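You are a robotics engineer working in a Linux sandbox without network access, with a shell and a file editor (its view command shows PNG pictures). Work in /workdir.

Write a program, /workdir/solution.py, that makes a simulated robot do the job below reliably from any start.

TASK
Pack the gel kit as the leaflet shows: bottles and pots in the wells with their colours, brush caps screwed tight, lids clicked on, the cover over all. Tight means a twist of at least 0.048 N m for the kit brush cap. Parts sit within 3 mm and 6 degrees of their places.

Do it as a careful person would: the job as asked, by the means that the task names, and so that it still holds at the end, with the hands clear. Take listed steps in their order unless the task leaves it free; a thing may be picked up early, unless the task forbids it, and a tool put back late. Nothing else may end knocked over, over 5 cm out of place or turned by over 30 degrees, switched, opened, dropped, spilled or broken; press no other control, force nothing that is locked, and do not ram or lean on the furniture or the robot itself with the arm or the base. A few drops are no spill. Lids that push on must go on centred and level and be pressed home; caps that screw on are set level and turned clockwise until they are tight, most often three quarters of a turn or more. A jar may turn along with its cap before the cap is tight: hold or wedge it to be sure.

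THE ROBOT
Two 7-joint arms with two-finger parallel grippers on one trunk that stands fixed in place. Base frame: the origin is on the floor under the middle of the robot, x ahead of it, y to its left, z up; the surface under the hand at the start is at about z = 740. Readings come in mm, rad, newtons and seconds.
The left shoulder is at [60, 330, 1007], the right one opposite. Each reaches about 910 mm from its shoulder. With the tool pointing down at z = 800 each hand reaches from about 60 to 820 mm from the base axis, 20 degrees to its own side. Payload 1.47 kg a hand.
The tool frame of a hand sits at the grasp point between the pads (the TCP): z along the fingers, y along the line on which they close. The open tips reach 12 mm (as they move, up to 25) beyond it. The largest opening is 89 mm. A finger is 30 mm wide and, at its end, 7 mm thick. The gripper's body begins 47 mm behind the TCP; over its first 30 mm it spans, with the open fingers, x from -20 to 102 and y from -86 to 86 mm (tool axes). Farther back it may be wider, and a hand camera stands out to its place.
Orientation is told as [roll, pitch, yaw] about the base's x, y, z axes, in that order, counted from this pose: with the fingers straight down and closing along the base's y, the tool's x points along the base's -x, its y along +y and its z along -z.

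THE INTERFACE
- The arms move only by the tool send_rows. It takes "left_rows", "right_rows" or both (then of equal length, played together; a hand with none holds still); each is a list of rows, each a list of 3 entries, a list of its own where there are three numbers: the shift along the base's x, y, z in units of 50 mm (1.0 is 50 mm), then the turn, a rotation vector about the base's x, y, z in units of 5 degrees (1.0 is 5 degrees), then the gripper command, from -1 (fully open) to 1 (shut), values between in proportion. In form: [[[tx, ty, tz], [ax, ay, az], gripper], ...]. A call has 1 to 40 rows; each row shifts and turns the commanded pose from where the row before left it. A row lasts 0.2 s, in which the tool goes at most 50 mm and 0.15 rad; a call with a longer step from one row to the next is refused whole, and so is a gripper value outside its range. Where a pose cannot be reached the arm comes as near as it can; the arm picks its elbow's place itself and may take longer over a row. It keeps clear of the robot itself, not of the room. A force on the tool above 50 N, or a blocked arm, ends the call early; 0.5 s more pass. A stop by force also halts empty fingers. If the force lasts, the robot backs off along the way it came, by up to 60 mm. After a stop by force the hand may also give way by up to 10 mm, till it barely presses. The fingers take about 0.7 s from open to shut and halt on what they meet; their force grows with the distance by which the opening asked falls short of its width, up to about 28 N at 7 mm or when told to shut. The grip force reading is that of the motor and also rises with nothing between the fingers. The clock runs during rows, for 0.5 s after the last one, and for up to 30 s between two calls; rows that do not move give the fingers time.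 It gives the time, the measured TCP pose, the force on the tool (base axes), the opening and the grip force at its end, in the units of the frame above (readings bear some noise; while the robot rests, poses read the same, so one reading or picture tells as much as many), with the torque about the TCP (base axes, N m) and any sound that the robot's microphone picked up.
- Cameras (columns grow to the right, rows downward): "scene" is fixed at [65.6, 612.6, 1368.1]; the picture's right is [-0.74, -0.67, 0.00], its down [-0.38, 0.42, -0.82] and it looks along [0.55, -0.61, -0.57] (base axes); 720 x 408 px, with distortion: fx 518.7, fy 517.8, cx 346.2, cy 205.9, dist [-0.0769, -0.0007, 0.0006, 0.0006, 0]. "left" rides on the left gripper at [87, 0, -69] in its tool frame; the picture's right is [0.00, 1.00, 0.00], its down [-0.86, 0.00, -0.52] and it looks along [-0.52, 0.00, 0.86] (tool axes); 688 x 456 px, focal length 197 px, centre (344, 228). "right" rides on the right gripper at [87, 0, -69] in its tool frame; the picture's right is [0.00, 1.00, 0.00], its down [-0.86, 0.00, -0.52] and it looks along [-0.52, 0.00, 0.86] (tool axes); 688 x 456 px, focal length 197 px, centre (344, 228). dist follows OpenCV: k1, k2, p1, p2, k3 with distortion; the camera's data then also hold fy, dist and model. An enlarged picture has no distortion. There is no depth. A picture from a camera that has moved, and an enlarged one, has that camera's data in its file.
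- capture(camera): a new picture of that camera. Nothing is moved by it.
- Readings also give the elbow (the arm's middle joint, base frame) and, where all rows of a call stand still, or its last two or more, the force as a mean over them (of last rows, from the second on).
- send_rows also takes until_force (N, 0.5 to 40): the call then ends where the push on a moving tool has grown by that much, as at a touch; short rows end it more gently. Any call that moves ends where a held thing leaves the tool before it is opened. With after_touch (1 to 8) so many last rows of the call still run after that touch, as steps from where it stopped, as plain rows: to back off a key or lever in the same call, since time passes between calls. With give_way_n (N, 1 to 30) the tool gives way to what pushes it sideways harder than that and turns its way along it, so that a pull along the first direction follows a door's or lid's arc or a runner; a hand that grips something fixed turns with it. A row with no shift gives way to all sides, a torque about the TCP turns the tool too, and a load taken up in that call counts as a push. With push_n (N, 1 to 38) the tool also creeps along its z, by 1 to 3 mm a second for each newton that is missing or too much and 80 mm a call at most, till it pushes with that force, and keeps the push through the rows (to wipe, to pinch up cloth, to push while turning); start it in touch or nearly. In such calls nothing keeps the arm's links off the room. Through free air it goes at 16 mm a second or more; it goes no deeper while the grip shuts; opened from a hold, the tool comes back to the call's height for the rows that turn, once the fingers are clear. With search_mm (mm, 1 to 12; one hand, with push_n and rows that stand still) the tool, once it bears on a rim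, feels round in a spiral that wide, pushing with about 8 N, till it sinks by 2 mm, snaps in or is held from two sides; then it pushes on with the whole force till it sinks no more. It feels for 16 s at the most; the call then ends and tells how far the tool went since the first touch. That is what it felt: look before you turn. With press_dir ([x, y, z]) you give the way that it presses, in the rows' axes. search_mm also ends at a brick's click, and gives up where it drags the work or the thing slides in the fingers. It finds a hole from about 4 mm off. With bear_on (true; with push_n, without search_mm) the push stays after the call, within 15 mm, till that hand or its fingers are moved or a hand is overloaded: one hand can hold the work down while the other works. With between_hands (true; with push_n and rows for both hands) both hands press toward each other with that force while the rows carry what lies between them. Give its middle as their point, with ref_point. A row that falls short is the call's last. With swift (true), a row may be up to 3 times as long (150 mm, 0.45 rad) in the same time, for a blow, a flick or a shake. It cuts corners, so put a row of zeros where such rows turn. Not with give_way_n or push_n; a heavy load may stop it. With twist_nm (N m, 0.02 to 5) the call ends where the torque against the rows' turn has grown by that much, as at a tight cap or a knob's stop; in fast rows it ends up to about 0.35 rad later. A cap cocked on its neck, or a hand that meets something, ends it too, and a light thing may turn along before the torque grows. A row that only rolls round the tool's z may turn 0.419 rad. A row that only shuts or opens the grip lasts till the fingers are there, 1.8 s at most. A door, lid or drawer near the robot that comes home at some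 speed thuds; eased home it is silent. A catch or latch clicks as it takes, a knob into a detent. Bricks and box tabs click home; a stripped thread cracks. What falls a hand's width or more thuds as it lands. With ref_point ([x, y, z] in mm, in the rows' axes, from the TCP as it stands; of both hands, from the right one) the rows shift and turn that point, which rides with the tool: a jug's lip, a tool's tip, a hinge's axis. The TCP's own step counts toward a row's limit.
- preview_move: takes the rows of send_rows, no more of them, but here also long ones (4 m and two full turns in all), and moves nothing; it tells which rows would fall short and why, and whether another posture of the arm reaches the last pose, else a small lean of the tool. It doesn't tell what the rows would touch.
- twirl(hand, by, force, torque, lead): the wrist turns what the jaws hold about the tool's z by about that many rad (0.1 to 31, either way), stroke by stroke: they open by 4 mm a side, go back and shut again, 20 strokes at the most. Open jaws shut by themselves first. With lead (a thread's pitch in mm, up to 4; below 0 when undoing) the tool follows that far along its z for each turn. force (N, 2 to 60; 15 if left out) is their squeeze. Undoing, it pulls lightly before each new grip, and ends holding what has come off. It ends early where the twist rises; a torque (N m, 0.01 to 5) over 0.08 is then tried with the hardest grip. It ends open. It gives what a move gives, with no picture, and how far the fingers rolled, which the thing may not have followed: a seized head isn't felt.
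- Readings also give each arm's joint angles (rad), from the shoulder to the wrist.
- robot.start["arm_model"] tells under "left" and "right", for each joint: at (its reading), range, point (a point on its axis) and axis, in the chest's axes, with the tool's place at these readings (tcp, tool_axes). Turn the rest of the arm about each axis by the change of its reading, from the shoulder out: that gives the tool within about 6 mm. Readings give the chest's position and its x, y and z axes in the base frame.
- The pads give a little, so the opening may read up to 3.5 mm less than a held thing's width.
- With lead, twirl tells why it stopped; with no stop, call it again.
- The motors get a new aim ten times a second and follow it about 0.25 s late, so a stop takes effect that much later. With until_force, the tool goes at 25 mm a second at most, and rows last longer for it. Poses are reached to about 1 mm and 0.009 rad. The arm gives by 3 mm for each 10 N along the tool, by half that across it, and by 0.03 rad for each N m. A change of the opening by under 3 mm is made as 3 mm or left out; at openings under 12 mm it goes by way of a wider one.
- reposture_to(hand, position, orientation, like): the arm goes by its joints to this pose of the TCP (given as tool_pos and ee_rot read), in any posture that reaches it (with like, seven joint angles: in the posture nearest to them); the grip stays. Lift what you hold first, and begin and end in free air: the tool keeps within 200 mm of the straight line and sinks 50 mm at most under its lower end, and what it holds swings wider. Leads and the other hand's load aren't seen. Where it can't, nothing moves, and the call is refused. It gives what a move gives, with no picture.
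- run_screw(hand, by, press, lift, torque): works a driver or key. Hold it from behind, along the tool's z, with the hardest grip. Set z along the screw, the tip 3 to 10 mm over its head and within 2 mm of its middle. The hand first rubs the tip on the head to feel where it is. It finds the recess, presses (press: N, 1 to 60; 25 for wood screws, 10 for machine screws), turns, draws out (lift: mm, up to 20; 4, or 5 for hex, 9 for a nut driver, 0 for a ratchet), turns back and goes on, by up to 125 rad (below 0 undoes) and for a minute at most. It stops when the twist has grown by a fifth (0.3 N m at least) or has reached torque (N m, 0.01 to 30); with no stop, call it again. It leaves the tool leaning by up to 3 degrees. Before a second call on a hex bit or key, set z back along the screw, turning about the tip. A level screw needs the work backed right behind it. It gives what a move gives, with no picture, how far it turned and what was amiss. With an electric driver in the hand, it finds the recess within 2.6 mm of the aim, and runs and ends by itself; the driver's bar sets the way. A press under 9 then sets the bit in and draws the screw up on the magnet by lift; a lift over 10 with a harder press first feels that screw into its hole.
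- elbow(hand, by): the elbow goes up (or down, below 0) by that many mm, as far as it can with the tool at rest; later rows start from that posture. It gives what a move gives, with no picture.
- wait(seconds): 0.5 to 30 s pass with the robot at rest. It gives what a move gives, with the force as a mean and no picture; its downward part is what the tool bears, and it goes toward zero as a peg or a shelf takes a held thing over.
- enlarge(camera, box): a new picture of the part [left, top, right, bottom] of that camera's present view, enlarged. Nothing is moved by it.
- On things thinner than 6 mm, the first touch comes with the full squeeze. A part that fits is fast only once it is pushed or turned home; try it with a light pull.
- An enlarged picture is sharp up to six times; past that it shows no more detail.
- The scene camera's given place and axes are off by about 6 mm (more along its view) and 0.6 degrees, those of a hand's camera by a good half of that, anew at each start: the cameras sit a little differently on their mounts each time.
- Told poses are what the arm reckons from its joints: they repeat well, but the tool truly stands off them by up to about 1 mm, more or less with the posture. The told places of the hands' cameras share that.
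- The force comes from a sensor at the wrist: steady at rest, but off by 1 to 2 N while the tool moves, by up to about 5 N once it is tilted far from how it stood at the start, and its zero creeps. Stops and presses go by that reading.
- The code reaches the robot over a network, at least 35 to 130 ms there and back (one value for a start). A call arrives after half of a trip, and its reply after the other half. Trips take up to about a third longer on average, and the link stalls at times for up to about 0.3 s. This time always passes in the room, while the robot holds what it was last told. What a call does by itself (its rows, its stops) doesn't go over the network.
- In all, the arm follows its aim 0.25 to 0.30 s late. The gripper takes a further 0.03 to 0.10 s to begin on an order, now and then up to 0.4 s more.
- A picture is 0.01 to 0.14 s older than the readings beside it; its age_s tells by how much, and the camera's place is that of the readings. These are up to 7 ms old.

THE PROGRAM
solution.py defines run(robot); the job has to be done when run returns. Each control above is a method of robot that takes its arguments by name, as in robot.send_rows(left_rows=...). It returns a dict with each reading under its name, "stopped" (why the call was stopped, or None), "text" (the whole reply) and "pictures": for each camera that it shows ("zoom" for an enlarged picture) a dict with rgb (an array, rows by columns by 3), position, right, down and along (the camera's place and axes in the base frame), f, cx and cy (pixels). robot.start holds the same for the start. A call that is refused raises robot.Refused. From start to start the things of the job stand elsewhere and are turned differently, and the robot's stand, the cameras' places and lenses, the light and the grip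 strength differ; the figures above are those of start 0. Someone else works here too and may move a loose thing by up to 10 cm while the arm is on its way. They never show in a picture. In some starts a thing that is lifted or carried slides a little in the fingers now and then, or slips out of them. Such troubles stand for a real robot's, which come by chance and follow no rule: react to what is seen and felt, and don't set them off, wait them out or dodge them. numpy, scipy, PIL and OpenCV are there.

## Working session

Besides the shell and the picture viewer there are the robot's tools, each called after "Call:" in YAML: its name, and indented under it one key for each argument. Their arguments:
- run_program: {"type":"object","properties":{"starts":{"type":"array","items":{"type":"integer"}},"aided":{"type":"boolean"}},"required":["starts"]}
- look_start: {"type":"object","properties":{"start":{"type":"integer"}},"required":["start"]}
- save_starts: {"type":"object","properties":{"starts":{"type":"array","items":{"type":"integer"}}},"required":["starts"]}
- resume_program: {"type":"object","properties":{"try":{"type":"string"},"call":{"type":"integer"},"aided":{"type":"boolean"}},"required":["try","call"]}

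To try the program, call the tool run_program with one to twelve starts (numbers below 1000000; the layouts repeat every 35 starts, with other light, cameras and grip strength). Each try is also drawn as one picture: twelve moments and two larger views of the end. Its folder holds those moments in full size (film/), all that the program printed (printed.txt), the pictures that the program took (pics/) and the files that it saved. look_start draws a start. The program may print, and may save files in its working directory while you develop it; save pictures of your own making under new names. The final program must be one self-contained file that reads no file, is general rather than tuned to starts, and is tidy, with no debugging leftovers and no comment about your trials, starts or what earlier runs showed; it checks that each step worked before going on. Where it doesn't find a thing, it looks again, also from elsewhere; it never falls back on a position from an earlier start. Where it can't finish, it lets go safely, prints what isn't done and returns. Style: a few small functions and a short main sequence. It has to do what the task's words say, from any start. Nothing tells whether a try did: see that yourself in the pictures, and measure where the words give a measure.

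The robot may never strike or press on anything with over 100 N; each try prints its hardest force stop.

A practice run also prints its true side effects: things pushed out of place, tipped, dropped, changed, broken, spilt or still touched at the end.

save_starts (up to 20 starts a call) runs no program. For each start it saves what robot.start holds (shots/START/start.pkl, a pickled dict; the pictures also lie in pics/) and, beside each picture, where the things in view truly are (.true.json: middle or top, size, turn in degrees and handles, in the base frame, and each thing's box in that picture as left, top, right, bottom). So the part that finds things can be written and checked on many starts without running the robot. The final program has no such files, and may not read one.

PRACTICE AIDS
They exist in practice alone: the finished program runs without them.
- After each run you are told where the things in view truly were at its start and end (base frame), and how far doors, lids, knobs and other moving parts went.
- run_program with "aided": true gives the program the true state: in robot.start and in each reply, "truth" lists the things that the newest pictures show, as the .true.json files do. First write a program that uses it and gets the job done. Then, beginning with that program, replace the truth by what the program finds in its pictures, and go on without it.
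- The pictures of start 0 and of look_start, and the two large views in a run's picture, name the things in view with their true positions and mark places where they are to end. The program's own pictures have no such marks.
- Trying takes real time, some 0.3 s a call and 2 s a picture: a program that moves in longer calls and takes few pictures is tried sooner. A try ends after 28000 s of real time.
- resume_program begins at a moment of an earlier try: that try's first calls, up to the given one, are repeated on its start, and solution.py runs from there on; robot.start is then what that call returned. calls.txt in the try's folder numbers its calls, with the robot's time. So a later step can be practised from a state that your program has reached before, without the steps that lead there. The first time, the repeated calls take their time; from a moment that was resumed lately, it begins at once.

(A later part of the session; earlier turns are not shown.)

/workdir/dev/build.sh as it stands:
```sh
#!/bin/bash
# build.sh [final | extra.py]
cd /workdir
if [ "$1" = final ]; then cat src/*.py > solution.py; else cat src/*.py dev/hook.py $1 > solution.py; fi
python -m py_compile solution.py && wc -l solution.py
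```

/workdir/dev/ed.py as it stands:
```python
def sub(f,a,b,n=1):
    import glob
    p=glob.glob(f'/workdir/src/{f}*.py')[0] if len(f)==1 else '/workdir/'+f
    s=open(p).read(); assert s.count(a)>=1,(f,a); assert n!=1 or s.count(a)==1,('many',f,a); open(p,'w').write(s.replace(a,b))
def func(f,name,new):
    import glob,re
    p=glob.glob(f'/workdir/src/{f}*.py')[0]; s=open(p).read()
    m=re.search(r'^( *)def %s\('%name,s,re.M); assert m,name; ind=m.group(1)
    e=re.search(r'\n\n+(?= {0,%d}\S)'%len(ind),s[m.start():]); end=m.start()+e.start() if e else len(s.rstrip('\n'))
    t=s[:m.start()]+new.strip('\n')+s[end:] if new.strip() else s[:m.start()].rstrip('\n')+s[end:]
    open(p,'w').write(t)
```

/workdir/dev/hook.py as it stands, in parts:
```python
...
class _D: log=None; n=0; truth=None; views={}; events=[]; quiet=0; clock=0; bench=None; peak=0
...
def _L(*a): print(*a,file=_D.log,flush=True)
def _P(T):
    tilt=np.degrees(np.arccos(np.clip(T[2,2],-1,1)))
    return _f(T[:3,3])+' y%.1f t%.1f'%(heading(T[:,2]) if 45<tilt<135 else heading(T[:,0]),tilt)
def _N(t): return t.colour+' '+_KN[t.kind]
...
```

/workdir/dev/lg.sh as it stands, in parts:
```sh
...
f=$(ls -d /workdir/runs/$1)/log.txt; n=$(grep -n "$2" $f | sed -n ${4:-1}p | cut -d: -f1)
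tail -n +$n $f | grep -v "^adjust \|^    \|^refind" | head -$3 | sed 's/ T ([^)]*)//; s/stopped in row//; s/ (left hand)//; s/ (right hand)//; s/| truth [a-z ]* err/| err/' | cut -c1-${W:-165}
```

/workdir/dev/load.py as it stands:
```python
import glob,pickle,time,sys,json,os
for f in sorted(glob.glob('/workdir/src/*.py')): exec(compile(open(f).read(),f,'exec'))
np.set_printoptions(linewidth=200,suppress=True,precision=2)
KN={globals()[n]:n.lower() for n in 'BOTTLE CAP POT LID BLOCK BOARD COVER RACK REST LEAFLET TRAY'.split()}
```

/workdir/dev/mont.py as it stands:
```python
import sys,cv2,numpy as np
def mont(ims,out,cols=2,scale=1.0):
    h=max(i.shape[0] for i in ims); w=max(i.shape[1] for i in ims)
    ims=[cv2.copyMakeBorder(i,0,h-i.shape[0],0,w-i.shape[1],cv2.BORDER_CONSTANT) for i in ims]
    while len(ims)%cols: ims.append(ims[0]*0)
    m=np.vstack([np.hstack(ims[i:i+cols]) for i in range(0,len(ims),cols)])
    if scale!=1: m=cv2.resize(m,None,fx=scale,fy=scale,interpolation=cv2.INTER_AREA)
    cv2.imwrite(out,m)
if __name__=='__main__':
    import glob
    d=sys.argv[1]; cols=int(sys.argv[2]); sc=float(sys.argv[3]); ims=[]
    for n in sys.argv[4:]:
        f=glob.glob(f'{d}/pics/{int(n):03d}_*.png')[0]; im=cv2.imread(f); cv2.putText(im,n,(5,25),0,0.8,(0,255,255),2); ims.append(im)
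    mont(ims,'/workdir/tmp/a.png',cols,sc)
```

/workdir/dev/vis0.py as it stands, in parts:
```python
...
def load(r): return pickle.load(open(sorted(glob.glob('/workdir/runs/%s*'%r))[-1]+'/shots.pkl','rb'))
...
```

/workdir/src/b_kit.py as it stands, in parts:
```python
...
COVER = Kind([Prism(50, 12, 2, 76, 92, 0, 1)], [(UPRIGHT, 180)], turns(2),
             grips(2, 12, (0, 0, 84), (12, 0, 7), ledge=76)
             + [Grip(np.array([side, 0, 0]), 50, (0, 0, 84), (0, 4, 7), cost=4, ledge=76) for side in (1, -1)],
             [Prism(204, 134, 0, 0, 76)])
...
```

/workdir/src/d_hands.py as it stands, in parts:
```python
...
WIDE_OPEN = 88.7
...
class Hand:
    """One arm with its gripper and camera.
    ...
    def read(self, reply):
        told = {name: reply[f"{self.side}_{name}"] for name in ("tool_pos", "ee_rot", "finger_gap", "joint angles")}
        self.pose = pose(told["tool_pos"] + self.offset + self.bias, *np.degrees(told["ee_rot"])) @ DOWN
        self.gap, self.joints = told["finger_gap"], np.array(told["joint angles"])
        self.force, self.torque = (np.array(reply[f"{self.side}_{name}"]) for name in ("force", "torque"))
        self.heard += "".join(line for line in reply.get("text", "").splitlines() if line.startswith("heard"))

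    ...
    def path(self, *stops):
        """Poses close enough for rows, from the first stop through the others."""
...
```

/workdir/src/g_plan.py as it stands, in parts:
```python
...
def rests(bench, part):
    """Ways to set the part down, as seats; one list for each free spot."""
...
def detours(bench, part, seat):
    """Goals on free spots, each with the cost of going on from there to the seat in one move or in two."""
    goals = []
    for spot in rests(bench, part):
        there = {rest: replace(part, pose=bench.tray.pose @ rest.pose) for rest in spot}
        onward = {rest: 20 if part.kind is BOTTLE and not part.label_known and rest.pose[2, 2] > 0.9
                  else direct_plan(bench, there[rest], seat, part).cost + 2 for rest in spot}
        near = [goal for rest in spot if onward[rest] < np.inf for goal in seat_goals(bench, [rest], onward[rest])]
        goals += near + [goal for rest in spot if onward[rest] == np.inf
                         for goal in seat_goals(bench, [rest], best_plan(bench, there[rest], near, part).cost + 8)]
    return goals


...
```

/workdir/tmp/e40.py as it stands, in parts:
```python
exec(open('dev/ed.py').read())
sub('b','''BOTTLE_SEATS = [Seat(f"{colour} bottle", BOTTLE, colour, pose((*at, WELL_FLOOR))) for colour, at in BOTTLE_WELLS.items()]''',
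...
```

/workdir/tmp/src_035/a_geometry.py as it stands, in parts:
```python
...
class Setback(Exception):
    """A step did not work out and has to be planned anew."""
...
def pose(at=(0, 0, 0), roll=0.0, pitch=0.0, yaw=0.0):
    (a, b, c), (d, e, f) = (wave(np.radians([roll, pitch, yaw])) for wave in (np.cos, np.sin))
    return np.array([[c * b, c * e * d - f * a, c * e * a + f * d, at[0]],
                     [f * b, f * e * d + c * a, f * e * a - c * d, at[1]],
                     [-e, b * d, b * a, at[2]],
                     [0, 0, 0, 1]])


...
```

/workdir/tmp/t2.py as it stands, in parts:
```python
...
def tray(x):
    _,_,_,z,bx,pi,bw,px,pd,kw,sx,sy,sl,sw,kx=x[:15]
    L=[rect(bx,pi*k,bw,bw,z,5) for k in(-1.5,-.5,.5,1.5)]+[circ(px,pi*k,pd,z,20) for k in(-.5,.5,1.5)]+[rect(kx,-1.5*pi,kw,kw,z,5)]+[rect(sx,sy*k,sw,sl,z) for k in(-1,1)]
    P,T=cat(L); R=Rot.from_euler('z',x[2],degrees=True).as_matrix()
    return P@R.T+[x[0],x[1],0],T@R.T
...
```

```bash
cd /workdir; sed -n 83,135p runs/036_start111/log.txt | sed 's/ T ([^)]*)//' | cut -c1-200; grep -n "^plan_for\|^!!" runs/036_start111/log.txt | cut -c1-200 | head -14
```

```text
deliver ==== red bottle t101 call 79
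  #80 t127 r 8 (299.3 -450.2 1019.7) (0.1 20.0 179.9) F (0.0 -0.1 0.2) gap 88.8 q (-43 -60 5 157 18 68 -44)
  #82 t131 l 14 (578.8 453.6 885.3) (0.2 -0.1 -168.8) F (-0.1 -0.4 0.5) gap 88.8 q (38 30 -59 108 30 60 -22)
  #83 view l (578.95 454.43 885.55) (0.1 -0.1 191.2) bend 0.81 slack 174
refind bottle 0.22 moved (0.05 -0.01 0.00) (-0.0 0.0 1.2) 0.2s
confirm red bottle (551.9 429.4 740.0) y66.5 t0.0 | truth red kit bottle err (0.9 0.4 0.0) yaw 68.0 tilt 0
label_signs (nan 0.47 0.06 nan)
find_label red bottle (551.9 429.4 740.0) y156.5 t0.0 | truth red kit bottle err (0.9 0.4 0.0) yaw 68.0 tilt 0
plan_for white cap 13.9 right grasp (896.7 -227.5 768.7) (-0 60 153) open 51 hold (-17.5 -0.0 9.9) -> spot (592.6 -373.5 774.0) y180.0 t180.0 7.0s
pick 
  #84 t138 l 14 (299.9 448.4 1019.9) (-0.1 20.1 -179.8) F (-0.2 0.4 -0.2) gap 88.8 q (17 -76 -33 156 -34 76 5)
  #86 t145 r 28 (897.4 -226.6 824.6) (0.1 60.0 153.3) F (0.1 0.3 0.2) gap 88.8 q (-142 -87 116 54 22 18 56)
  #87 t146 r 1 (897.1 -226.5 823.7) (0.1 59.9 153.4) F (0.2 0.3 0.2) gap 50.8 q (-142 -87 116 54 22 18 56)
  #88 view r (897.96 -227.21 824.34) (0.2 59.8 153.4) bend 0.56 slack 24
refind cap 0.43 moved (1.10 -0.26 0.00) (0.0 0.0 -0.0) 0.2s
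confirm white cap (901.6 -222.3 748.6) y-46.5 t90.0 | truth kit brush cap err (0.7 -0.6 -0.3) yaw 43.0 tilt 90
  #89 t147 r 1 (897.4 -227.3 823.9) (0.1 59.9 153.8) F (0.3 0.5 0.0) gap 50.8 q (-142 -87 117 54 22 17 55)
  #90 t150 r 14 u (897.3 -226.6 768.5) (0.2 59.9 153.9) F (0.1 0.4 -0.1) gap 50.8 q (-145 -94 114 47 22 17 61)
  #91 t152 r 1 (897.0 -227.0 768.7) (0.2 59.9 153.9) F (0.2 0.7 0.7) gap 16.8 q (-144 -94 114 47 22 17 61)
  #92 t152 r 2 (897.2 -227.7 822.8) (0.2 60.1 153.5) F (0.2 -0.1 -0.3) gap 16.8 q (-141 -87 116 54 23 17 55)
put 
  #94 t157 r 20 (611.2 -378.0 793.3) (-0.2 -29.9 164.9) F (-0.3 0.3 0.3) gap 16.8 q (-165 -62 138 61 35 99 -8)
  #95 view r (611.27 -378.50 793.16) (-0.1 -30.0 164.9) bend 1.00 slack 38
adjust cap 0.88 moved (0.14 0.26 -0.28) (-0.1 -0.0 -0.0)
adjust cap 0.86 moved (0.02 0.29 0.19) (-0.1 0.0 -0.0)
check_hold (-17.30 -0.29 10.15) at (592.0 -373.0 793.0) y164.8 t180.0 | truth kit brush cap err (0.1 0.1 0.5) yaw 4.0 tilt 179
  #96 t158 r 1 (611.3 -378.4 780.4) (-0.1 -30.0 164.9) F (-0.4 0.2 -0.2) gap 16.8 q (-165 -64 138 61 36 98 -8)
insert 
  #97 t160 r 15 u (612.0 -378.7 775.3) (-0.1 -30.0 164.9) F (-0.3 0.0 0.4) gap 16.8 q (-165 -64 138 61 36 98 -8) stopped in row 8 (right hand): touch
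  #98 t161 r 1 (612.0 -378.7 775.3) (-0.2 -30.1 164.9) F (-0.7 0.3 2.6) gap 16.8 q (-165 -64 138 61 36 98 -8)
  #99 t162 r 1 (612.0 -378.7 775.3) (-0.2 -30.1 164.9) F (-0.5 0.0 2.7) gap 16.8 q (-165 -64 138 61 36 98 -8)
  #100 t163 r 1 (612.1 -378.7 775.3) (-0.2 -30.1 165.0) F (-1.2 -0.1 4.6) gap 16.8 q (-165 -64 138 61 36 98 -8)
sink gap 1.9 calls 4
  #101 t164 r 1 (612.0 -378.7 775.2) (-0.1 -30.0 164.9) F (-0.2 -0.1 -0.1) gap 26.0 q (-165 -64 138 61 36 98 -8)
  #102 t165 r 2 (611.2 -378.3 827.7) (-0.2 -30.0 164.9) F (-0.2 0.1 -0.4) gap 26.0 q (-164 -61 135 59 36 103 -8)
  #103 view r (611.66 -378.54 828.31) (-0.1 -30.0 164.9) bend 0.99 slack 35
refind cap 0.32 moved (-1.00 0.29 0.00) (0.0 -0.0 4.6) 0.1s
confirm white cap (591.6 -373.3 774.0) y169.6 t180.0 | truth kit brush cap err (-1.3 -0.2 0.5) yaw 4.0 tilt 180
deliver ==== red bottle t165 call 103
plan_for red bottle 3.6 left grasp (551.9 429.4 783.3) (0 -0 247) open 38 hold (0.0 0.0 43.3) -> red bottle 5.2s
pick 
  #104 t174 r 16 (299.1 -449.5 1019.6) (0.1 20.0 -179.8) F (-0.2 0.0 0.0) gap 26.0 q (-156 80 145 155 -39 81 10)
  #105 t178 r reposture_to (300.0 -449.9 1019.8) (0.0 20.2 179.9) F (-0.1 -0.2 0.0) gap 26.0 q (-23 -61 -9 158 2 65 -29)
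  #107 t182 l 14 (551.9 429.8 837.3) (-0.1 0.0 -113.4) F (-0.4 -0.2 0.2) gap 88.8 q (27 21 -40 119 18 46 42)
  #108 t183 l 1 (551.9 428.5 837.8) (0.0 0.1 -113.4) F (-0.1 -0.5 0.4) gap 38.0 q (27 20 -40 119 18 46 43)
  #109 view l (552.43 428.75 838.04) (-0.1 -0.0 246.6) bend 0.70 slack 215
refind bottle 0.38 moved (0.10 -0.90 0.00) (0.0 -0.0 0.1) 0.2s
confirm red bottle (552.0 428.5 740.0) y156.6 t0.0 | truth red kit bottle err (1.0 -0.5 0.0) yaw 68.0 tilt 0
  #110 t184 l 1 (551.9 428.5 837.8) (0.0 0.1 -113.4) F (-0.1 -0.5 0.4) gap 38.0 q (27 20 -40 119 18 46 43)
  #111 t188 l 14 u (552.1 428.9 783.4) (-0.1 0.1 -113.5) F (-0.1 -0.4 0.7) gap 38.0 q (25 28 -37 120 25 40 37)
  #112 t189 l 1 (552.1 428.8 783.5) (0.0 0.0 -113.5) F (-0.2 -0.2 0.7) gap 26.0 q (25 28 -37 120 25 40 37)
  #113 t190 l 2 (551.3 428.3 838.2) (-0.1 0.1 -113.5) F (0.0 -0.4 0.0) gap 26.0 q (28 21 -41 119 19 47 42)
put 
91:plan_for white cap 13.9 right grasp (896.7 -227.5 768.7) (-0 60 153) open 51 hold (-17.5 -0.0 9.9) -> spot (592.6 -373.5 774.0) y180.0 t180.0 7.0s
122:plan_for red bottle 3.6 left grasp (551.9 429.4 783.3) (0 -0 247) open 38 hold (0.0 0.0 43.3) -> red bottle 5.2s
177:plan_for pink bottle 3.2 left grasp (471.3 435.7 783.3) (0 -0 202) open 38 hold (-0.0 0.0 43.3) -> pink bottle 0.2s
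226:plan_for purple bottle 5.9 left grasp (745.1 6.9 786.2) (-0 20 151) open 38 hold (-16.5 -0.0 43.1) -> purple bottle 0.2s
279:plan_for teal bottle 3.6 right grasp (519.9 79.4 783.3) (-0 -0 241) open 38 hold (-0.0 0.0 43.3) -> teal bottle 0.2s
321:plan_for white cap 11.1 right grasp (538.6 -289.8 770.1) (0 55 249) open 29 hold (-1.1 -0.0 36.0) -> cap on the red bottle 0.6s
390:plan_for white cap 17.4 right grasp (783.1 -167.9 772.0) (0 20 249) open 29 hold (-21.9 0.0 16.9) -> spot (560.2 -290.9 748.6) y60.0 t90.0 17.7s
422:plan_for white cap 8.1 right grasp (576.7 -266.2 772.5) (0 -30 239) open 29 hold (-14.5 -0.0 35.9) -> cap on the pink bottle 0.4s
492:plan_for white cap 18.1 right grasp (664.9 -181.0 769.0) (0 -0 114) open 51 hold (-19.0 0.0 20.4) -> spot (577.8 -365.0 748.6) y-30.0 t90.0 17.8s
506:!! travel: the arm can't get there
507:!! put: the arm can't get there
511:!! travel: the arm can't get there
512:!! put: the arm can't get there
532:!! deliver: the arm can't get there
```

```bash
cd /workdir; for r in 026 027 028 029 030 032 033 036; do cat runs/${r}_start*/printed.txt 2>/dev/null; done | grep -v "^clock\|kit is packed" | sed 's/^[^:]*: //' | sort | uniq -c | sort -rn | head -20; ls runs | cut -c1-3 | uniq -c | tr '\n' ' '; grep -l "not where it was seen" runs/03[0-6]*/printed.txt
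```

```text
     19 the part does not go in
     16 the part slipped out of the fingers
     15 the hand was stopped on its way
     14 the lid was turned over and has to be found again
     14 the fingers did not close on the part
      8 a part is not where it was seen
      6 the arm can't get there
      4 too many setbacks
      4 the tray is not where it was seen
      4 the part has slid in the fingers
      3 the fingers met something
      2 there is no room for the fingers
      2 lid on the blue pot, left emery board, right emery board, buffing block, cover
      2 it did not take
      2 ['edge w80 False', 'edge w80 False', 'edge w80 False', 'edge w80 False', 'edge w80 False', 'edge w80 False', 'edge w80 False', 'edge w80 False', 'edge w80 False']
      1 the part does not sit in its place
      1 red bottle, pink bottle, purple bottle, teal bottle, cap on the red bottle, cap on the pink bottle, cap on the purple bottle, cap on the teal bottle, gold pot, silver pot, blue pot, lid on the gold pot, lid on the silver pot, lid on the blue pot, left emery board, right emery board, buffing block, cover
      1 olution.py", line 1725, in _main
      1 min() iterable argument is empty
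      1 cap on the purple bottle, cap on the teal bottle, gold pot, silver pot, blue pot, lid on the gold pot, lid on the silver pot, lid on the blue pot, left emery board, right emery board, buffing block, cover
      1 003       1 004       1 005       1 006       1 007       1 008       4 009      12 010       1 011       2 012       3 013       1 014       2 015      12 016       2 017       2 018       1 019       1 020       1 021       2 022       4 023       4 024       2 025       2 026       2 027       2 028       6 029       6 030       6 031       8 032       8 033       1 034       2 035       8 036 runs/030_start25/printed.txt
runs/030_start26/printed.txt
runs/032_start31/printed.txt
runs/033_start26/printed.txt
runs/033_start30/printed.txt
runs/033_start43/printed.txt
```

```bash
cd /workdir; grep -n -A4 "#84[5-9] view\|#851 view\|#858 view" runs/036_start112/log.txt | cut -c1-170; python dev/tr.py 036_start112 2 0.9 849 851; grep -h -B2 "check_hold SLID" runs/03[0-6]_start*/log.txt | cut -c1-190 | head -90
```

```text
1207:  #845 view r (584.12 -97.48 826.95) (-0.1 -0.1 269.8) bend 0.76 slack 146
1208-adjust board 0.76 moved (0.64 0.17 -0.15) (-0.1 0.1 0.0)
1209-adjust board 0.76 moved (0.64 0.17 -0.15) (-0.1 0.1 0.0)
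1210-check_hold (0.18 0.64 30.10) at (584.7 -97.3 796.8) y-0.2 t90.2 | truth mini emery board err (0.7 -0.3 0.8) yaw -90.0 tilt 1
1211-adjust tray 0.98 moved (-0.12 0.09 -0.03) (-0.0 0.0 0.0)
--
1214:  #847 view r (582.01 -97.61 816.48) (-0.1 -0.1 270.4) bend 0.74 slack 150
1215-adjust board 0.54 moved (0.02 -0.04 0.03) (-0.0 0.0 -0.0)
1216-adjust board 0.54 moved (0.02 -0.04 0.03) (-0.0 0.0 -0.0)
1217-check_hold (0.14 0.66 30.07) at (582.6 -97.5 786.4) y0.4 t90.2 | truth mini emery board err (0.6 -0.5 0.4) yaw -90.0 tilt 1
1218-adjust tray 0.98 moved (-0.03 -0.17 -0.01) (-0.0 0.0 0.1)
--
1221:  #849 view r (584.06 -97.97 816.73) (-0.1 -0.1 269.8) bend 0.74 slack 148
1222-adjust board 0.81 moved (0.01 0.03 -0.03) (-0.0 -0.0 0.1)
1223-adjust board 0.81 moved (0.01 0.03 -0.03) (-0.0 -0.0 0.1)
1224-check_hold (0.17 0.66 30.10) at (584.7 -97.8 786.6) y-0.1 t90.1 | truth mini emery board err (0.7 -0.8 0.6) yaw -90.0 tilt 1
1225-adjust tray 0.98 moved (0.06 0.13 -0.09) (-0.0 0.0 -0.0)
--
1228:  #851 view r (582.67 -97.29 816.46) (0.6 0.2 269.8) bend 0.73 slack 152
1229-adjust board 0.60 moved (0.02 -0.01 0.01) (-0.0 0.0 -0.0)
1230-adjust board 0.75 moved (-0.48 0.68 -0.58) (-0.0 0.0 0.0)
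1231-check_hold SLID (-7.86 0.18 23.16) at (583.0 -105.0 793.3) y-0.1 t89.5 | truth mini emery board err (0.0 -8.0 7.3) yaw -90.0 tilt 0
1232-adjust tray 0.98 moved (-0.12 0.14 -0.25) (-0.0 0.0 0.0)
--
1245:  #858 view r (496.62 153.18 791.98) (0.2 0.2 179.7) bend 0.82 slack 73
1246-adjust board 0.53 moved (0.14 -0.08 -0.14) (0.0 0.0 0.0)
1247-adjust board 0.58 moved (0.07 -0.04 -0.07) (-0.0 0.0 0.0)
1248-check_hold (-7.72 0.26 23.30) at (489.0 152.9 768.7) y-90.3 t89.9 | truth mini emery board err (-8.0 -0.1 7.7) yaw 180.0 tilt 0
1249-  #859 t1402 r 1 (496.1 153.7 783.4) (0.2 0.2 179.7) F (0.5 0.2 0.5) T (0.010 0.040 0.010) gap 3.1 q (23 54 37 76 -34 60 66)
adjust board 0.67 moved (-0.20 -0.00 -0.01) (-0.1 0.1 -0.0)
adjust board 0.90 moved (0.33 -0.32 -0.28) (0.0 -0.0 0.1)
check_hold SLID (3.78 -0.75 33.25) at (583.8 49.3 783.2) y0.1 t90.0 | truth mini emery board err (1.8 -3.7 -3.8) yaw -90.0 tilt 1
--
adjust board 0.56 moved (0.20 0.03 -0.02) (0.1 -0.0 -0.0)
adjust board 0.71 moved (-0.21 0.01 0.00) (-0.1 0.0 0.2)
check_hold SLID (3.95 -0.52 33.36) at (482.1 -93.1 783.5) y0.1 t90.0 | truth mini emery board err (-0.9 2.9 -2.5) yaw -90.0 tilt 0
--
adjust bottle 0.28 moved (0.05 0.17 -0.07) (0.1 0.1 0.0)
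adjust bottle 0.50 moved (-0.34 -0.11 0.21) (0.0 0.3 -0.0)
check_hold SLID (1.54 0.10 44.69) at (671.9 74.1 782.7) y0.3 t0.4 | truth pink kit bottle err (2.0 0.2 2.7) yaw -90.0 tilt 0
--
adjust board 0.80 moved (-0.06 0.02 0.01) (0.0 0.0 -0.1)
adjust board 0.97 moved (-0.09 0.14 0.12) (0.1 -0.0 -0.1)
check_hold SLID (1.56 -0.33 31.32) at (582.9 50.2 785.1) y0.1 t89.9 | truth mini emery board err (-0.1 0.2 -0.9) yaw -90.0 tilt 1
--
adjust bottle 0.47 moved (-0.32 0.02 0.04) (-0.1 0.0 0.0)
adjust bottle 0.63 moved (0.10 0.18 0.05) (0.4 0.0 0.0)
check_hold SLID (2.45 -0.10 45.52) at (619.3 71.4 782.8) y-0.0 t0.3 | truth pink kit bottle err (-0.8 -0.6 2.8) yaw -90.0 tilt 0
--
adjust cap 0.43 moved (0.15 -0.64 0.20) (-0.1 0.0 0.0)
adjust cap 0.44 moved (-0.11 0.37 -0.03) (-0.0 -0.0 0.0)
check_hold SLID (-11.15 -0.39 18.68) at (444.0 -280.9 781.2) y-165.0 t179.9 | truth kit brush cap err (2.1 1.1 -0.3) yaw 40.0 tilt 176
--
adjust cap 0.65 moved (0.23 -0.21 -0.25) (0.0 0.1 -0.1)
adjust cap 0.82 moved (-0.12 0.08 0.16) (-0.0 0.1 -0.0)
check_hold SLID (-14.79 -0.08 25.82) at (510.6 -360.7 761.3) y-0.1 t89.9 | truth kit brush cap err (-0.9 0.3 -2.6) yaw 88.0 tilt 94
--
adjust cap 0.40 moved (-0.49 -0.01 0.09) (0.0 0.0 -0.0)
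adjust cap 0.62 moved (-0.21 -0.16 0.02) (0.0 0.0 -0.0)
check_hold SLID (-23.93 0.25 13.26) at (566.8 -197.5 766.5) y-30.0 t89.7 | truth kit brush cap err (0.8 0.3 -0.4) yaw 67.0 tilt 88
--
adjust board 0.03 moved (0.05 0.05 -0.08) (-0.0 0.0 -0.0)
adjust board 0.78 moved (-0.00 0.05 0.05) (0.2 0.0 0.1)
check_hold SLID (-9.18 -0.04 22.38) at (539.3 -222.2 766.7) y-29.9 t89.9 | truth mini emery board err (0.3 -0.2 0.7) yaw -120.0 tilt 179
--
adjust cap 0.68 moved (0.29 -0.29 0.07) (-0.1 0.0 0.1)
adjust cap 0.80 moved (0.32 -0.18 0.01) (0.1 -0.0 -0.1)
check_hold SLID (22.29 0.37 23.46) at (521.4 -328.6 763.0) y-120.3 t90.0 | truth kit brush cap err (-1.8 -2.5 -1.9) yaw -30.0 tilt 90
--
adjust bottle 0.43 moved (-0.31 -0.21 -0.21) (0.1 0.0 -0.0)
adjust bottle 0.67 moved (-0.35 0.35 0.23) (0.3 -0.1 -0.0)
check_hold SLID (1.91 0.35 45.01) at (670.6 -76.8 782.8) y-0.3 t0.3 | truth purple kit bottle err (0.5 -1.7 1.8) yaw -90.0 tilt 0
--
adjust board 0.60 moved (0.02 -0.01 0.01) (-0.0 0.0 -0.0)
adjust board 0.75 moved (-0.48 0.68 -0.58) (-0.0 0.0 0.0)
check_hold SLID (-7.86 0.18 23.16) at (583.0 -105.0 793.3) y-0.1 t89.5 | truth mini emery board err (0.0 -8.0 7.3) yaw -90.0 tilt 0
```

View /workdir/tmp/a.png

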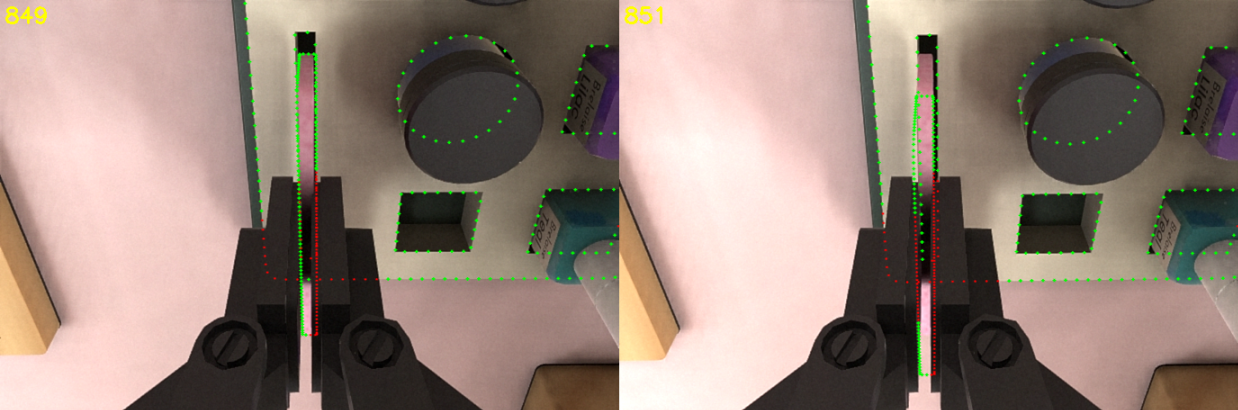

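```bash
cd /workdir; cat > tmp/e41.py <<'E'
exec(open('dev/ed.py').read())
sub('g','''    """Goals on free spots, each with the cost of going on from there to the seat in one move or in two."""
    goals = []
    for spot in rests(bench, part):
''','''    """Goals on free spots, each with the cost of going on from there to the seat in one move or in two.

    They serve for every part of this sort, so they keep clear of this one too.
    """
    goals = []
    for spot in rests(bench, copy(part)):
''')
E
python tmp/e41.py; dev/build.sh; cat dev/pa.py; grep -n "rests(\|free_spots(" src/*.py
```

```text
1822 solution.py
# offline planner on all layouts: pa.py k...
exec(open('/workdir/dev/mc.py').read())
for k in map(int,sys.argv[1:]):
    if k in L:
        b=layout(k); t=time.time(); n=simulate(b,SEATS); print(k,b.tray.pose[:2,3].round(),'%.0fs'%(time.time()-t),*n,sep='\n    ' if n else ' ',flush=True)
src/g_plan.py:111:def free_spots(bench, part, count=4):
src/g_plan.py:127:def rests(bench, part):
src/g_plan.py:134:            for spot in free_spots(bench, part)]
src/g_plan.py:150:    for spot in rests(bench, copy(part)):
src/g_plan.py:171:    goals = seat_goals(bench, chain(*rests(bench, part)[:2]))
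src/h_job.py:272:    for rest in chain(*rests(bench, plan.part)):
```

```bash
cd /workdir; grep -H "slipped" runs/*/printed.txt | sed 's/runs.//; s/.printed.txt//; s/: the part slipped.*//' | tr '\n' ';' | cut -c1-2500; echo; grep -H "^cover" runs/*/printed.txt | head; cat dev/drop.py | head -40
```

```text
013_start10:purple bottle;013_start17:left emery board;013_start17:Gave up;016_start11:cap on the teal bottle;016_start4:purple bottle;016_start6:lid on the silver pot;018_start1:red bottle the part slipped out of the fingers;023_start4:pink bottle;023_start4:purple bottle;023_start4:purple bottle;023_start4:purple bottle;023_start4:cap on the purple bottle;023_start4:cap on the teal bottle;023_start4:gold pot;023_start4:silver pot;023_start4:silver pot;023_start5:red bottle;023_start5:purple bottle;023_start5:teal bottle;023_start5:teal bottle;023_start5:cap on the red bottle;023_start5:cap on the red bottle;023_start6:cap on the purple bottle;023_start6:cap on the teal bottle;023_start7:red bottle;023_start7:red bottle;023_start7:teal bottle;023_start7:teal bottle;023_start7:teal bottle;023_start7:teal bottle;023_start7:teal bottle;023_start7:teal bottle;023_start7:teal bottle;023_start7:teal bottle;024_start12:silver pot;024_start12:blue pot;024_start12:lid on the silver pot;024_start12:lid on the blue pot;024_start12:left emery board;024_start12:right emery board;024_start12:buffing block;024_start2:silver pot;024_start2:blue pot;024_start2:lid on the silver pot;024_start2:lid on the blue pot;024_start2:lid on the blue pot;024_start2:left emery board;024_start2:right emery board;024_start2:buffing block;024_start8:silver pot;024_start8:blue pot;024_start8:lid on the blue pot;024_start8:left emery board;024_start8:right emery board;024_start8:buffing block;024_start9:silver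 pot;024_start9:blue pot;024_start9:lid on the silver pot;029_start18:teal bottle;029_start19:right emery board;030_start27:left emery board;032_start29:buffing block;032_start31:purple bottle;032_start31:purple bottle;032_start31:left emery board;032_start31:cover;033_start30:cap on the purple bottle;033_start30:right emery board;033_start30:right emery board;033_start38:cap on the pink bottle;033_start38:cap on the teal bottle;033_start58:left emery board;035_start47:left emery board;036_start106:cap on the red bottle;036_start112:lid on the gold pot;

runs/015_start0/printed.txt:cover: no part for it is in sight and in reach
runs/015_start0/printed.txt:cover: no part for it is in sight and in reach
runs/015_start0/printed.txt:cover: no part for it is in sight and in reach
runs/015_start0/printed.txt:cover: no part for it is in sight and in reach
runs/015_start0/printed.txt:cover: no part for it is in sight and in reach
runs/015_start0/printed.txt:cover: no part for it is in sight and in reach
runs/015_start8/printed.txt:cover: no part for it is in sight and in reach
runs/015_start8/printed.txt:cover: no part for it is in sight and in reach
runs/015_start8/printed.txt:cover: no part for it is in sight and in reach
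runs/015_start8/printed.txt:cover: no part for it is in sight and in reach
# drop injection: opens the fingers at a random moment of a carry
import random as _random
_rng=_random.Random(); _follow=Hand.follow; _pk=pick; _DROP=[False]; _P_DROP=float('0.4')
def pick(bench,plan):
    _DROP[0]=_rng.random()<_P_DROP and plan.part.kind is not COVER; _DROP.append(_rng.random()<0.25); return _pk(bench,plan)
def _fol(self,path,**guard):
    if self.load and _DROP[0] and not guard and len(path)>2 and (_DROP[-1] or len(path)>6):
        _DROP[0]=False; k=_rng.randrange(1,len(path)-1); rows=self.rows(path[:k+3]); key=f'{self.side}_rows'
        for row in rows[key][k-1:]: row[2]=float(max(1-2*(self.gap+8)/WIDE_OPEN,-1))
        _L('DROP',_N(self.load),'at',_P(path[k]@self.hold)); self.read(self.robot.send_rows(**{key:rows[key][-40:]})); self.opening=self.gap; self.load=None
        raise Setback('the part slipped out of the fingers (injected)')
    return _follow(self,path,**guard)
Hand.follow=_fol
```

```bash
cd /workdir; (timeout 560 python dev/pa.py $(seq 0 17) > tmp/pa1.txt 2>&1 &) ; timeout 560 python dev/pa.py $(seq 18 34) > tmp/pa2.txt 2>&1; sleep 5; cat tmp/pa1.txt tmp/pa2.txt | cut -c1-120 | grep -v "^    " | tr '\n' ';'; cat tmp/pa1.txt tmp/pa2.txt | grep "^    " | cut -c1-60 | sed 's/[0-9.-]\+//g' | sort | uniq -c | sort -rn | head -20
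```

```text
0 [630.   0.] 18s;1;2;4;5;6;7;8;9;10 [479. 150.] 19s;11;12 [581. -49.] 19s;13;18;19;20 [631. 101.] 22s;21;22;23;24;25;26;27 [579.  50.] 18s;28;29;30 [530. -51.] 19s;31;     21     s
     13     [  ]
      8     arc  p
      7     neighbour
      6     cap on the teal bottle  r p tw > p tw o SP
      6     [ ]
      5     red bottle  r p tw > p tw o SPOT t s
      4     cap on the teal bottle  r p tw > p tw o SPO
      4     cap on the purple bottle  r p tw > p tw o S
      3     cap on the purple bottle  r p tw > p tw o SP
      3     cap on the purple bottle  r p tw > p tw o 
      2     red bottle  l p tw > p tw o SPOT t s
      2     cap on the teal bottle  r p tw > p tw o S
      2     cap on the teal bottle  r p tw > p tw o 
      2     cap on the teal bottle  l p tw > p tw o SP
      2     cap on the teal bottle  l p tw > p tw o  
      2     cap on the purple bottle  r p tw > p tw o
      2     [   ]
      1     teal bottle  l p tw > p tw o SPOT t s
      1     cap on the teal bottle  r p tw > p tw o SPOT
```

```bash
cd /workdir; cat tmp/pa1.txt tmp/pa2.txt | grep -i "fail\|setback\|stuck\|no part\|Trace\|Error" | head; cat tmp/pa1.txt tmp/pa2.txt | grep -c SPOT; grep -n "Setback" dev/mc.py; grep -E "cover|Gave" runs/032_start31/printed.txt; grep -n -A12 "deliver ==== cover" runs/032_start31/log.txt | cut -c1-200 | grep -v "^.*adjust" | head -50
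```

```text
38
cover: the part slipped out of the fingers
2077:deliver ==== cover t2188 call 1460
2078-plan_for gold cover 4.0 left grasp (787.4 371.7 847.5) (0 20 168) open 24 hold (-30.7 -0.0 103.3) -> cover 0.0s
2079-pick 
2080-  #1461 t2194 r 23 (299.8 -451.0 1018.7) (0.1 20.3 -179.9) F (-0.4 -0.2 0.3) T (0.010 -0.020 0.010) gap 32.8 q (30 73 -56)
2081-  #1462 t2198 r reposture_to (299.6 -449.6 1019.8) (-0.1 20.0 -179.9) F (-0.9 -0.4 0.2) T (0.030 -0.100 0.000) gap 32.8 q (2 65 -30)
2082-  #1464 t2203 l 20 (787.8 370.5 946.7) (0.2 20.0 167.5) F (0.9 -0.9 1.3) T (0.100 0.190 0.040) gap 13.0 q (-13 52 -11)
2083-  #1465 t2204 l 1 (787.7 370.8 946.9) (0.2 20.0 167.5) F (0.9 -0.8 1.6) T (0.090 0.210 0.040) gap 24.1 q (-13 52 -11)
2084-  #1466 view l (788.28 371.03 946.96) (0.2 20.0 167.5) bend 0.78 slack 53
2085-refind cover 0.65 moved (-0.30 0.06 0.00) (0.0 0.0 0.2) 0.1s
2086-confirm gold cover (793.4 370.4 740.0) y167.7 t0.0 | truth clear kit cover err (0.4 0.4 0.0) yaw 168.0 tilt 0
2087-  #1467 t2205 l 1 (786.8 371.3 947.7) (-0.3 20.1 167.8) F (0.5 -0.6 1.3) T (0.060 0.130 0.030) gap 24.1 q (-13 51 -10)
2088-  #1468 t2210 l 25 u (786.6 371.6 848.2) (-0.3 20.1 167.8) F (1.0 -0.5 1.7) T (0.060 0.220 0.020) gap 24.1 q (-15 39 -10)
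2089-  #1469 t2212 l 1 (786.6 371.5 848.1) (-0.3 20.1 167.8) F (0.9 -0.6 2.0) T (0.070 -0.020 0.030) gap 11.9 q (-15 39 -10)
--
2140:deliver ==== cover t2278 call 1521
2141-plan_for gold cover 4.0 left grasp (790.9 350.0 847.5) (0 20 172) open 24 hold (-30.7 -0.0 103.3) -> cover 0.0s
2142-pick 
2143-  #1523 t2280 l 6 (790.0 348.9 946.9) (-0.1 20.1 171.8) F (0.8 -0.2 1.4) T (0.010 0.170 0.020) gap 88.9 q (-38 56 7)
2144-  #1524 t2282 l 1 (790.5 349.3 946.8) (-0.1 20.1 171.8) F (0.8 -0.7 1.6) T (0.080 0.180 0.050) gap 24.1 q (-38 56 7)
2145-  #1525 view l (791.23 349.59 946.96) (-0.1 20.1 171.8) bend 0.77 slack 54
2146-refind cover 0.66 moved (-0.03 -0.00 0.00) (-0.0 0.0 -0.0) 0.1s
2147-confirm gold cover (797.2 349.1 740.0) y171.8 t0.0 | truth clear kit cover err (0.2 0.1 0.0) yaw 172.0 tilt 0
2148-  #1526 t2282 l 1 (789.9 350.1 948.1) (-0.1 20.1 171.8) F (0.6 -0.6 1.8) T (0.060 0.170 0.040) gap 24.1 q (-38 56 7)
2149-  #1527 t2288 l 25 u (790.0 349.5 847.4) (-0.1 20.1 171.8) F (1.0 -0.4 1.6) T (0.020 0.220 0.030) gap 24.1 q (-43 45 11)
2150-  #1528 t2289 l 1 (790.1 349.6 847.7) (0.3 19.9 171.9) F (0.6 -0.9 1.7) T (0.080 0.040 0.030) gap 11.9 q (-43 46 11)
2151-  #1529 t2291 l 4 (790.2 349.5 947.5) (0.4 19.8 172.0) F (0.5 -0.8 -1.4) T (0.090 0.150 0.050) gap 11.9 q (-39 57 7)
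2152-put 
```

```bash
cd /workdir; cat tmp/x2.py; cat dev/drop2.py; for f in runs/0{16,29,30,32,33,36}_start*/log.txt; do grep -B3 "^!! \(travel\|pick\|put\|insert\): the part slipped" $f | grep -E "^  #|^!! (travel|pick|insert)" | tail -n 50 | grep -B1 "^!!" | sed 's/ F .*gap/ gap/; s/ q .*)//' | cut -c1-170 | sed "s|^|$(basename $(dirname $f)) |"; done | grep -v "\-\-$" | head -50
```

```text
def _main(robot):
    bench=Bench(robot); get_ready(bench); bench.done.append(COVER_SEATS[0])
    for seat in TOOL_SEATS[:2]:
        part=[p for p in bench.parts if p.kind is BOARD and not p.seat][0]
        plan=direct_plan(bench,part,seat); pick(bench,plan); h=plan.hand
        spot=free_spots(bench,part)[0]
        travel(bench,h,tool_pose((*spot,TABLE+75),0,h.bearing(np.r_[spot,0])+180+40))
        h.follow([h.pose,moved(h.pose,(0,0,0),(0,0,0))@pose(roll=7),h.pose@pose(roll=14),h.pose@pose(roll=21)])
        h.grip(40); bench.parts.remove(part); h.go(raised(tool_pose(h.pose[:3,3],0,h.angles(h.pose)[2]),60))
        clear_hands(bench); survey(bench,seat)
        others=[p for p in bench.parts if p.kind is BOARD and not p.seat and abs(p.pose[2,2])<0.5]
        flat=[p for p in bench.parts if p.kind is BOARD and abs(p.pose[2,2])>0.9]
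        print('flat',len(flat))
        if flat:
            plan=best_plan(bench,flat[0],seat_goals(bench,chain(*rests(bench,flat[0])[1:2])),choices=BOARD.grips[6:])
            print(plan.cost,plan.grip.width,plan.hold[:3,3]); 
            try: carry(bench,plan); print('carried')
            except Setback as e: print('setback',e)
        for p in others: p.colour='wood'
        pack(bench,seat)
        for p in others: p.colour='rose'
    clear_hands(bench)
# drop injection: each part of the chosen seats is dropped once, some after a tilt
import random as _random
_rng=_random.Random(); _follow=Hand.follow; _pk=pick; _DROP=[False]; _dl=deliver; _seen=set()
def deliver(bench,seat):
    _DROP[0]=seat not in _seen and seat.kind is not COVER; _seen.add(seat); return _dl(bench,seat)
def _fol(self,path,**guard):
    if self.load and _DROP[0] and not guard:
        _DROP[0]=False; h=_rng.uniform(45,90); top=raised(self.pose,h)
        self.follow(self.path(self.pose,top))
        r,p,y=self.angles(top); tilt=_rng.choice([0,45,70]) if self.load.kind in (LID,POT) and p<15 else 0
        end=tool_pose(top[:3,3]+[_rng.uniform(-20,20),_rng.uniform(-20,20),25*(tilt>0)],max(p,tilt),y)
        if tilt and self.can_follow(self.path(top,end)): self.follow(self.path(top,end))
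        _L('DROP',_N(self.load),'at',_P(self.pose@self.hold)); self.grip(self.gap+8)
        raise Setback('the part slipped out of the fingers (injected)')
    return _follow(self,path,**guard)
Hand.follow=_fol
def _main(robot):
    bench=Bench(robot)
    try:
        get_ready(bench)
        for seat in POT_SEATS[1:]+LID_SEATS[1:]+BOARD_SEATS+[BLOCK_SEAT,COVER_SEAT]: pack(bench,seat)
    except (Setback,robot.Refused) as reason: print(f"Gave up: {reason}")
    clear_hands(bench); print([s.name for s in bench.done])
016_start11   #391 t714 r 20 (581.5 -134.4 890.8) (0.0 -12.0 -146.4) gap 8.4: the held thing left the tool; the commanded pose is now the measured one
016_start11 !! travel: the part slipped out of the fingers
016_start4   #152 t238 l 2 (489.6 263.6 843.1) (0.0 30.0 -77.4) gap 17.6: the held thing left the tool; the commanded pose is now the measured one
016_start4 !! pick: the part slipped out of the fingers
016_start6   #549 t1233 r 22 (746.8 -380.6 884.4) (-0.1 20.2 173.3) gap 26.0: the held thing left the tool; the commanded pose is now the measured one
016_start6 !! travel: the part slipped out of the fingers
029_start18   #170 t249 l 17 (339.5 197.7 844.9) (-0.2 -0.1 168.4) gap 17.6: the held thing left the tool; the commanded pose is now the measured one
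029_start18 !! travel: the part slipped out of the fingers
029_start19   #679 t1114 l 24 u (532.0 -45.3 804.5) (0.2 0.0 89.9) gap 0.0: the held thing left the tool; the commanded pose is now the measured one
029_start19 !! insert: the part slipped out of the fingers
030_start27   #648 t1064 l 2 (390.3 45.6 841.9) (0.3 -0.1 93.1) gap 0.0: the held thing left the tool; the commanded pose is now the measured one
030_start27 !! pick: the part slipped out of the fingers
032_start29   #796 t1247 r 15 (616.1 -145.3 893.1) (0.1 -0.3 177.1) gap 16.4: the held thing left the tool; the commanded pose is now the measured one
032_start29 !! travel: the part slipped out of the fingers
032_start31   #166 t217 l 2 (399.6 45.9 838.4) (0.0 0.1 150.9) gap 17.6: the held thing left the tool; the commanded pose is now the measured one
032_start31 !! pick: the part slipped out of the fingers
032_start31   #244 t332 l 2 (476.5 369.6 839.7) (-0.4 0.1 -179.3) gap 17.6: the held thing left the tool; the commanded pose is now the measured one
032_start31 !! pick: the part slipped out of the fingers
032_start31   #1344 t2020 l 2 (469.1 51.2 842.0) (-0.1 -0.4 84.4) gap 0.0: the held thing left the tool; the commanded pose is now the measured one
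032_start31 !! pick: the part slipped out of the fingers
032_start31   #1472 t2215 l 19 (761.9 322.2 988.6) (-0.1 19.9 155.8) gap 4.0: the held thing left the tool; the commanded pose is now the measured one
032_start31 !! travel: the part slipped out of the fingers
033_start30   #360 t611 l 24 (452.3 -112.1 901.4) (-0.3 -3.9 97.0) gap 9.7: the held thing left the tool; the commanded pose is now the measured one
033_start30 !! travel: the part slipped out of the fingers
033_start30   #745 t1213 r 2 (341.2 19.8 842.7) (-0.2 0.2 -93.7) gap 0.0: the held thing left the tool; the commanded pose is now the measured one
033_start30 !! pick: the part slipped out of the fingers
033_start30   #805 t1334 r 23 (444.1 -248.0 882.3) (-0.1 0.6 139.3) gap 70.0: the held thing left the tool; the commanded pose is now the measured one
033_start30 !! travel: the part slipped out of the fingers
033_start38   #339 t534 l 24 (549.2 188.6 890.4) (0.3 -6.7 102.8) gap 8.7: the held thing left the tool; the commanded pose is now the measured one
033_start38 !! travel: the part slipped out of the fingers
033_start38   #517 t880 l 2 (554.8 125.7 819.5) (-0.1 -29.9 -122.3) gap 8.5: the held thing left the tool; the commanded pose is now the measured one
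033_start38 !! pick: the part slipped out of the fingers
033_start38   #845 t1513 r 12 (617.6 -246.6 893.0) (-0.2 0.2 -173.6) gap 23.7: the held thing left the tool; the commanded pose is now the measured one
033_start38 !! travel: the part slipped out of the fingers
033_start58   #757 t1255 l 2 (510.5 8.0 841.8) (0.2 -0.3 92.3) gap 0.0: the held thing left the tool; the commanded pose is now the measured one
033_start58 !! pick: the part slipped out of the fingers
036_start106   #198 t307 r 19 (484.3 -63.9 834.9) (0.5 -30.1 -98.3) gap 9.9: the held thing left the tool; the commanded pose is now the measured one
036_start106 !! travel: the part slipped out of the fingers
036_start112   #507 t888 r 19 (587.8 -101.4 876.4) (0.2 -0.3 -179.7) gap 26.3: the held thing left the tool; the commanded pose is now the measured one
036_start112 !! travel: the part slipped out of the fingersgrep: warning: stray \ before -
```

```bash
cd /workdir; cat > dev/drop3.py <<'E'
# drop injection: the cover is let go near or over the tray
import random as _random
_rng=_random.Random(); _follow=Hand.follow; _LEFT=[3]
def _fol(self,path,**guard):
    if self.load and self.load.kind is COVER and _LEFT[0] and not guard and len(path)>6 and norm((path[-1]@self.hold)[:2,3]-_D.bench.tray.pose[:2,3])<10:
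        _LEFT[0]-=1; want=_rng.uniform(5,190)
        k=max(1,min(range(len(path)-1),key=lambda i:abs(norm((path[i]@self.hold)[:2,3]-_D.bench.tray.pose[:2,3])-want)))
        rows=self.rows(path[:k+2]); key=f'{self.side}_rows'
        for row in rows[key][k-1:]: row[2]=float(max(1-2*(self.gap+8)/WIDE_OPEN,-1))
        _L('DROP',_N(self.load),'at',_P(path[k]@self.hold)); self.read(self.robot.send_rows(**{key:rows[key][-40:]})); self.opening=self.gap; self.load=None
        raise Setback('the part slipped out of the fingers (injected)')
    return _follow(self,path,**guard)
Hand.follow=_fol
E
dev/build.sh dev/drop3.py
```

```text
1835 solution.py
```

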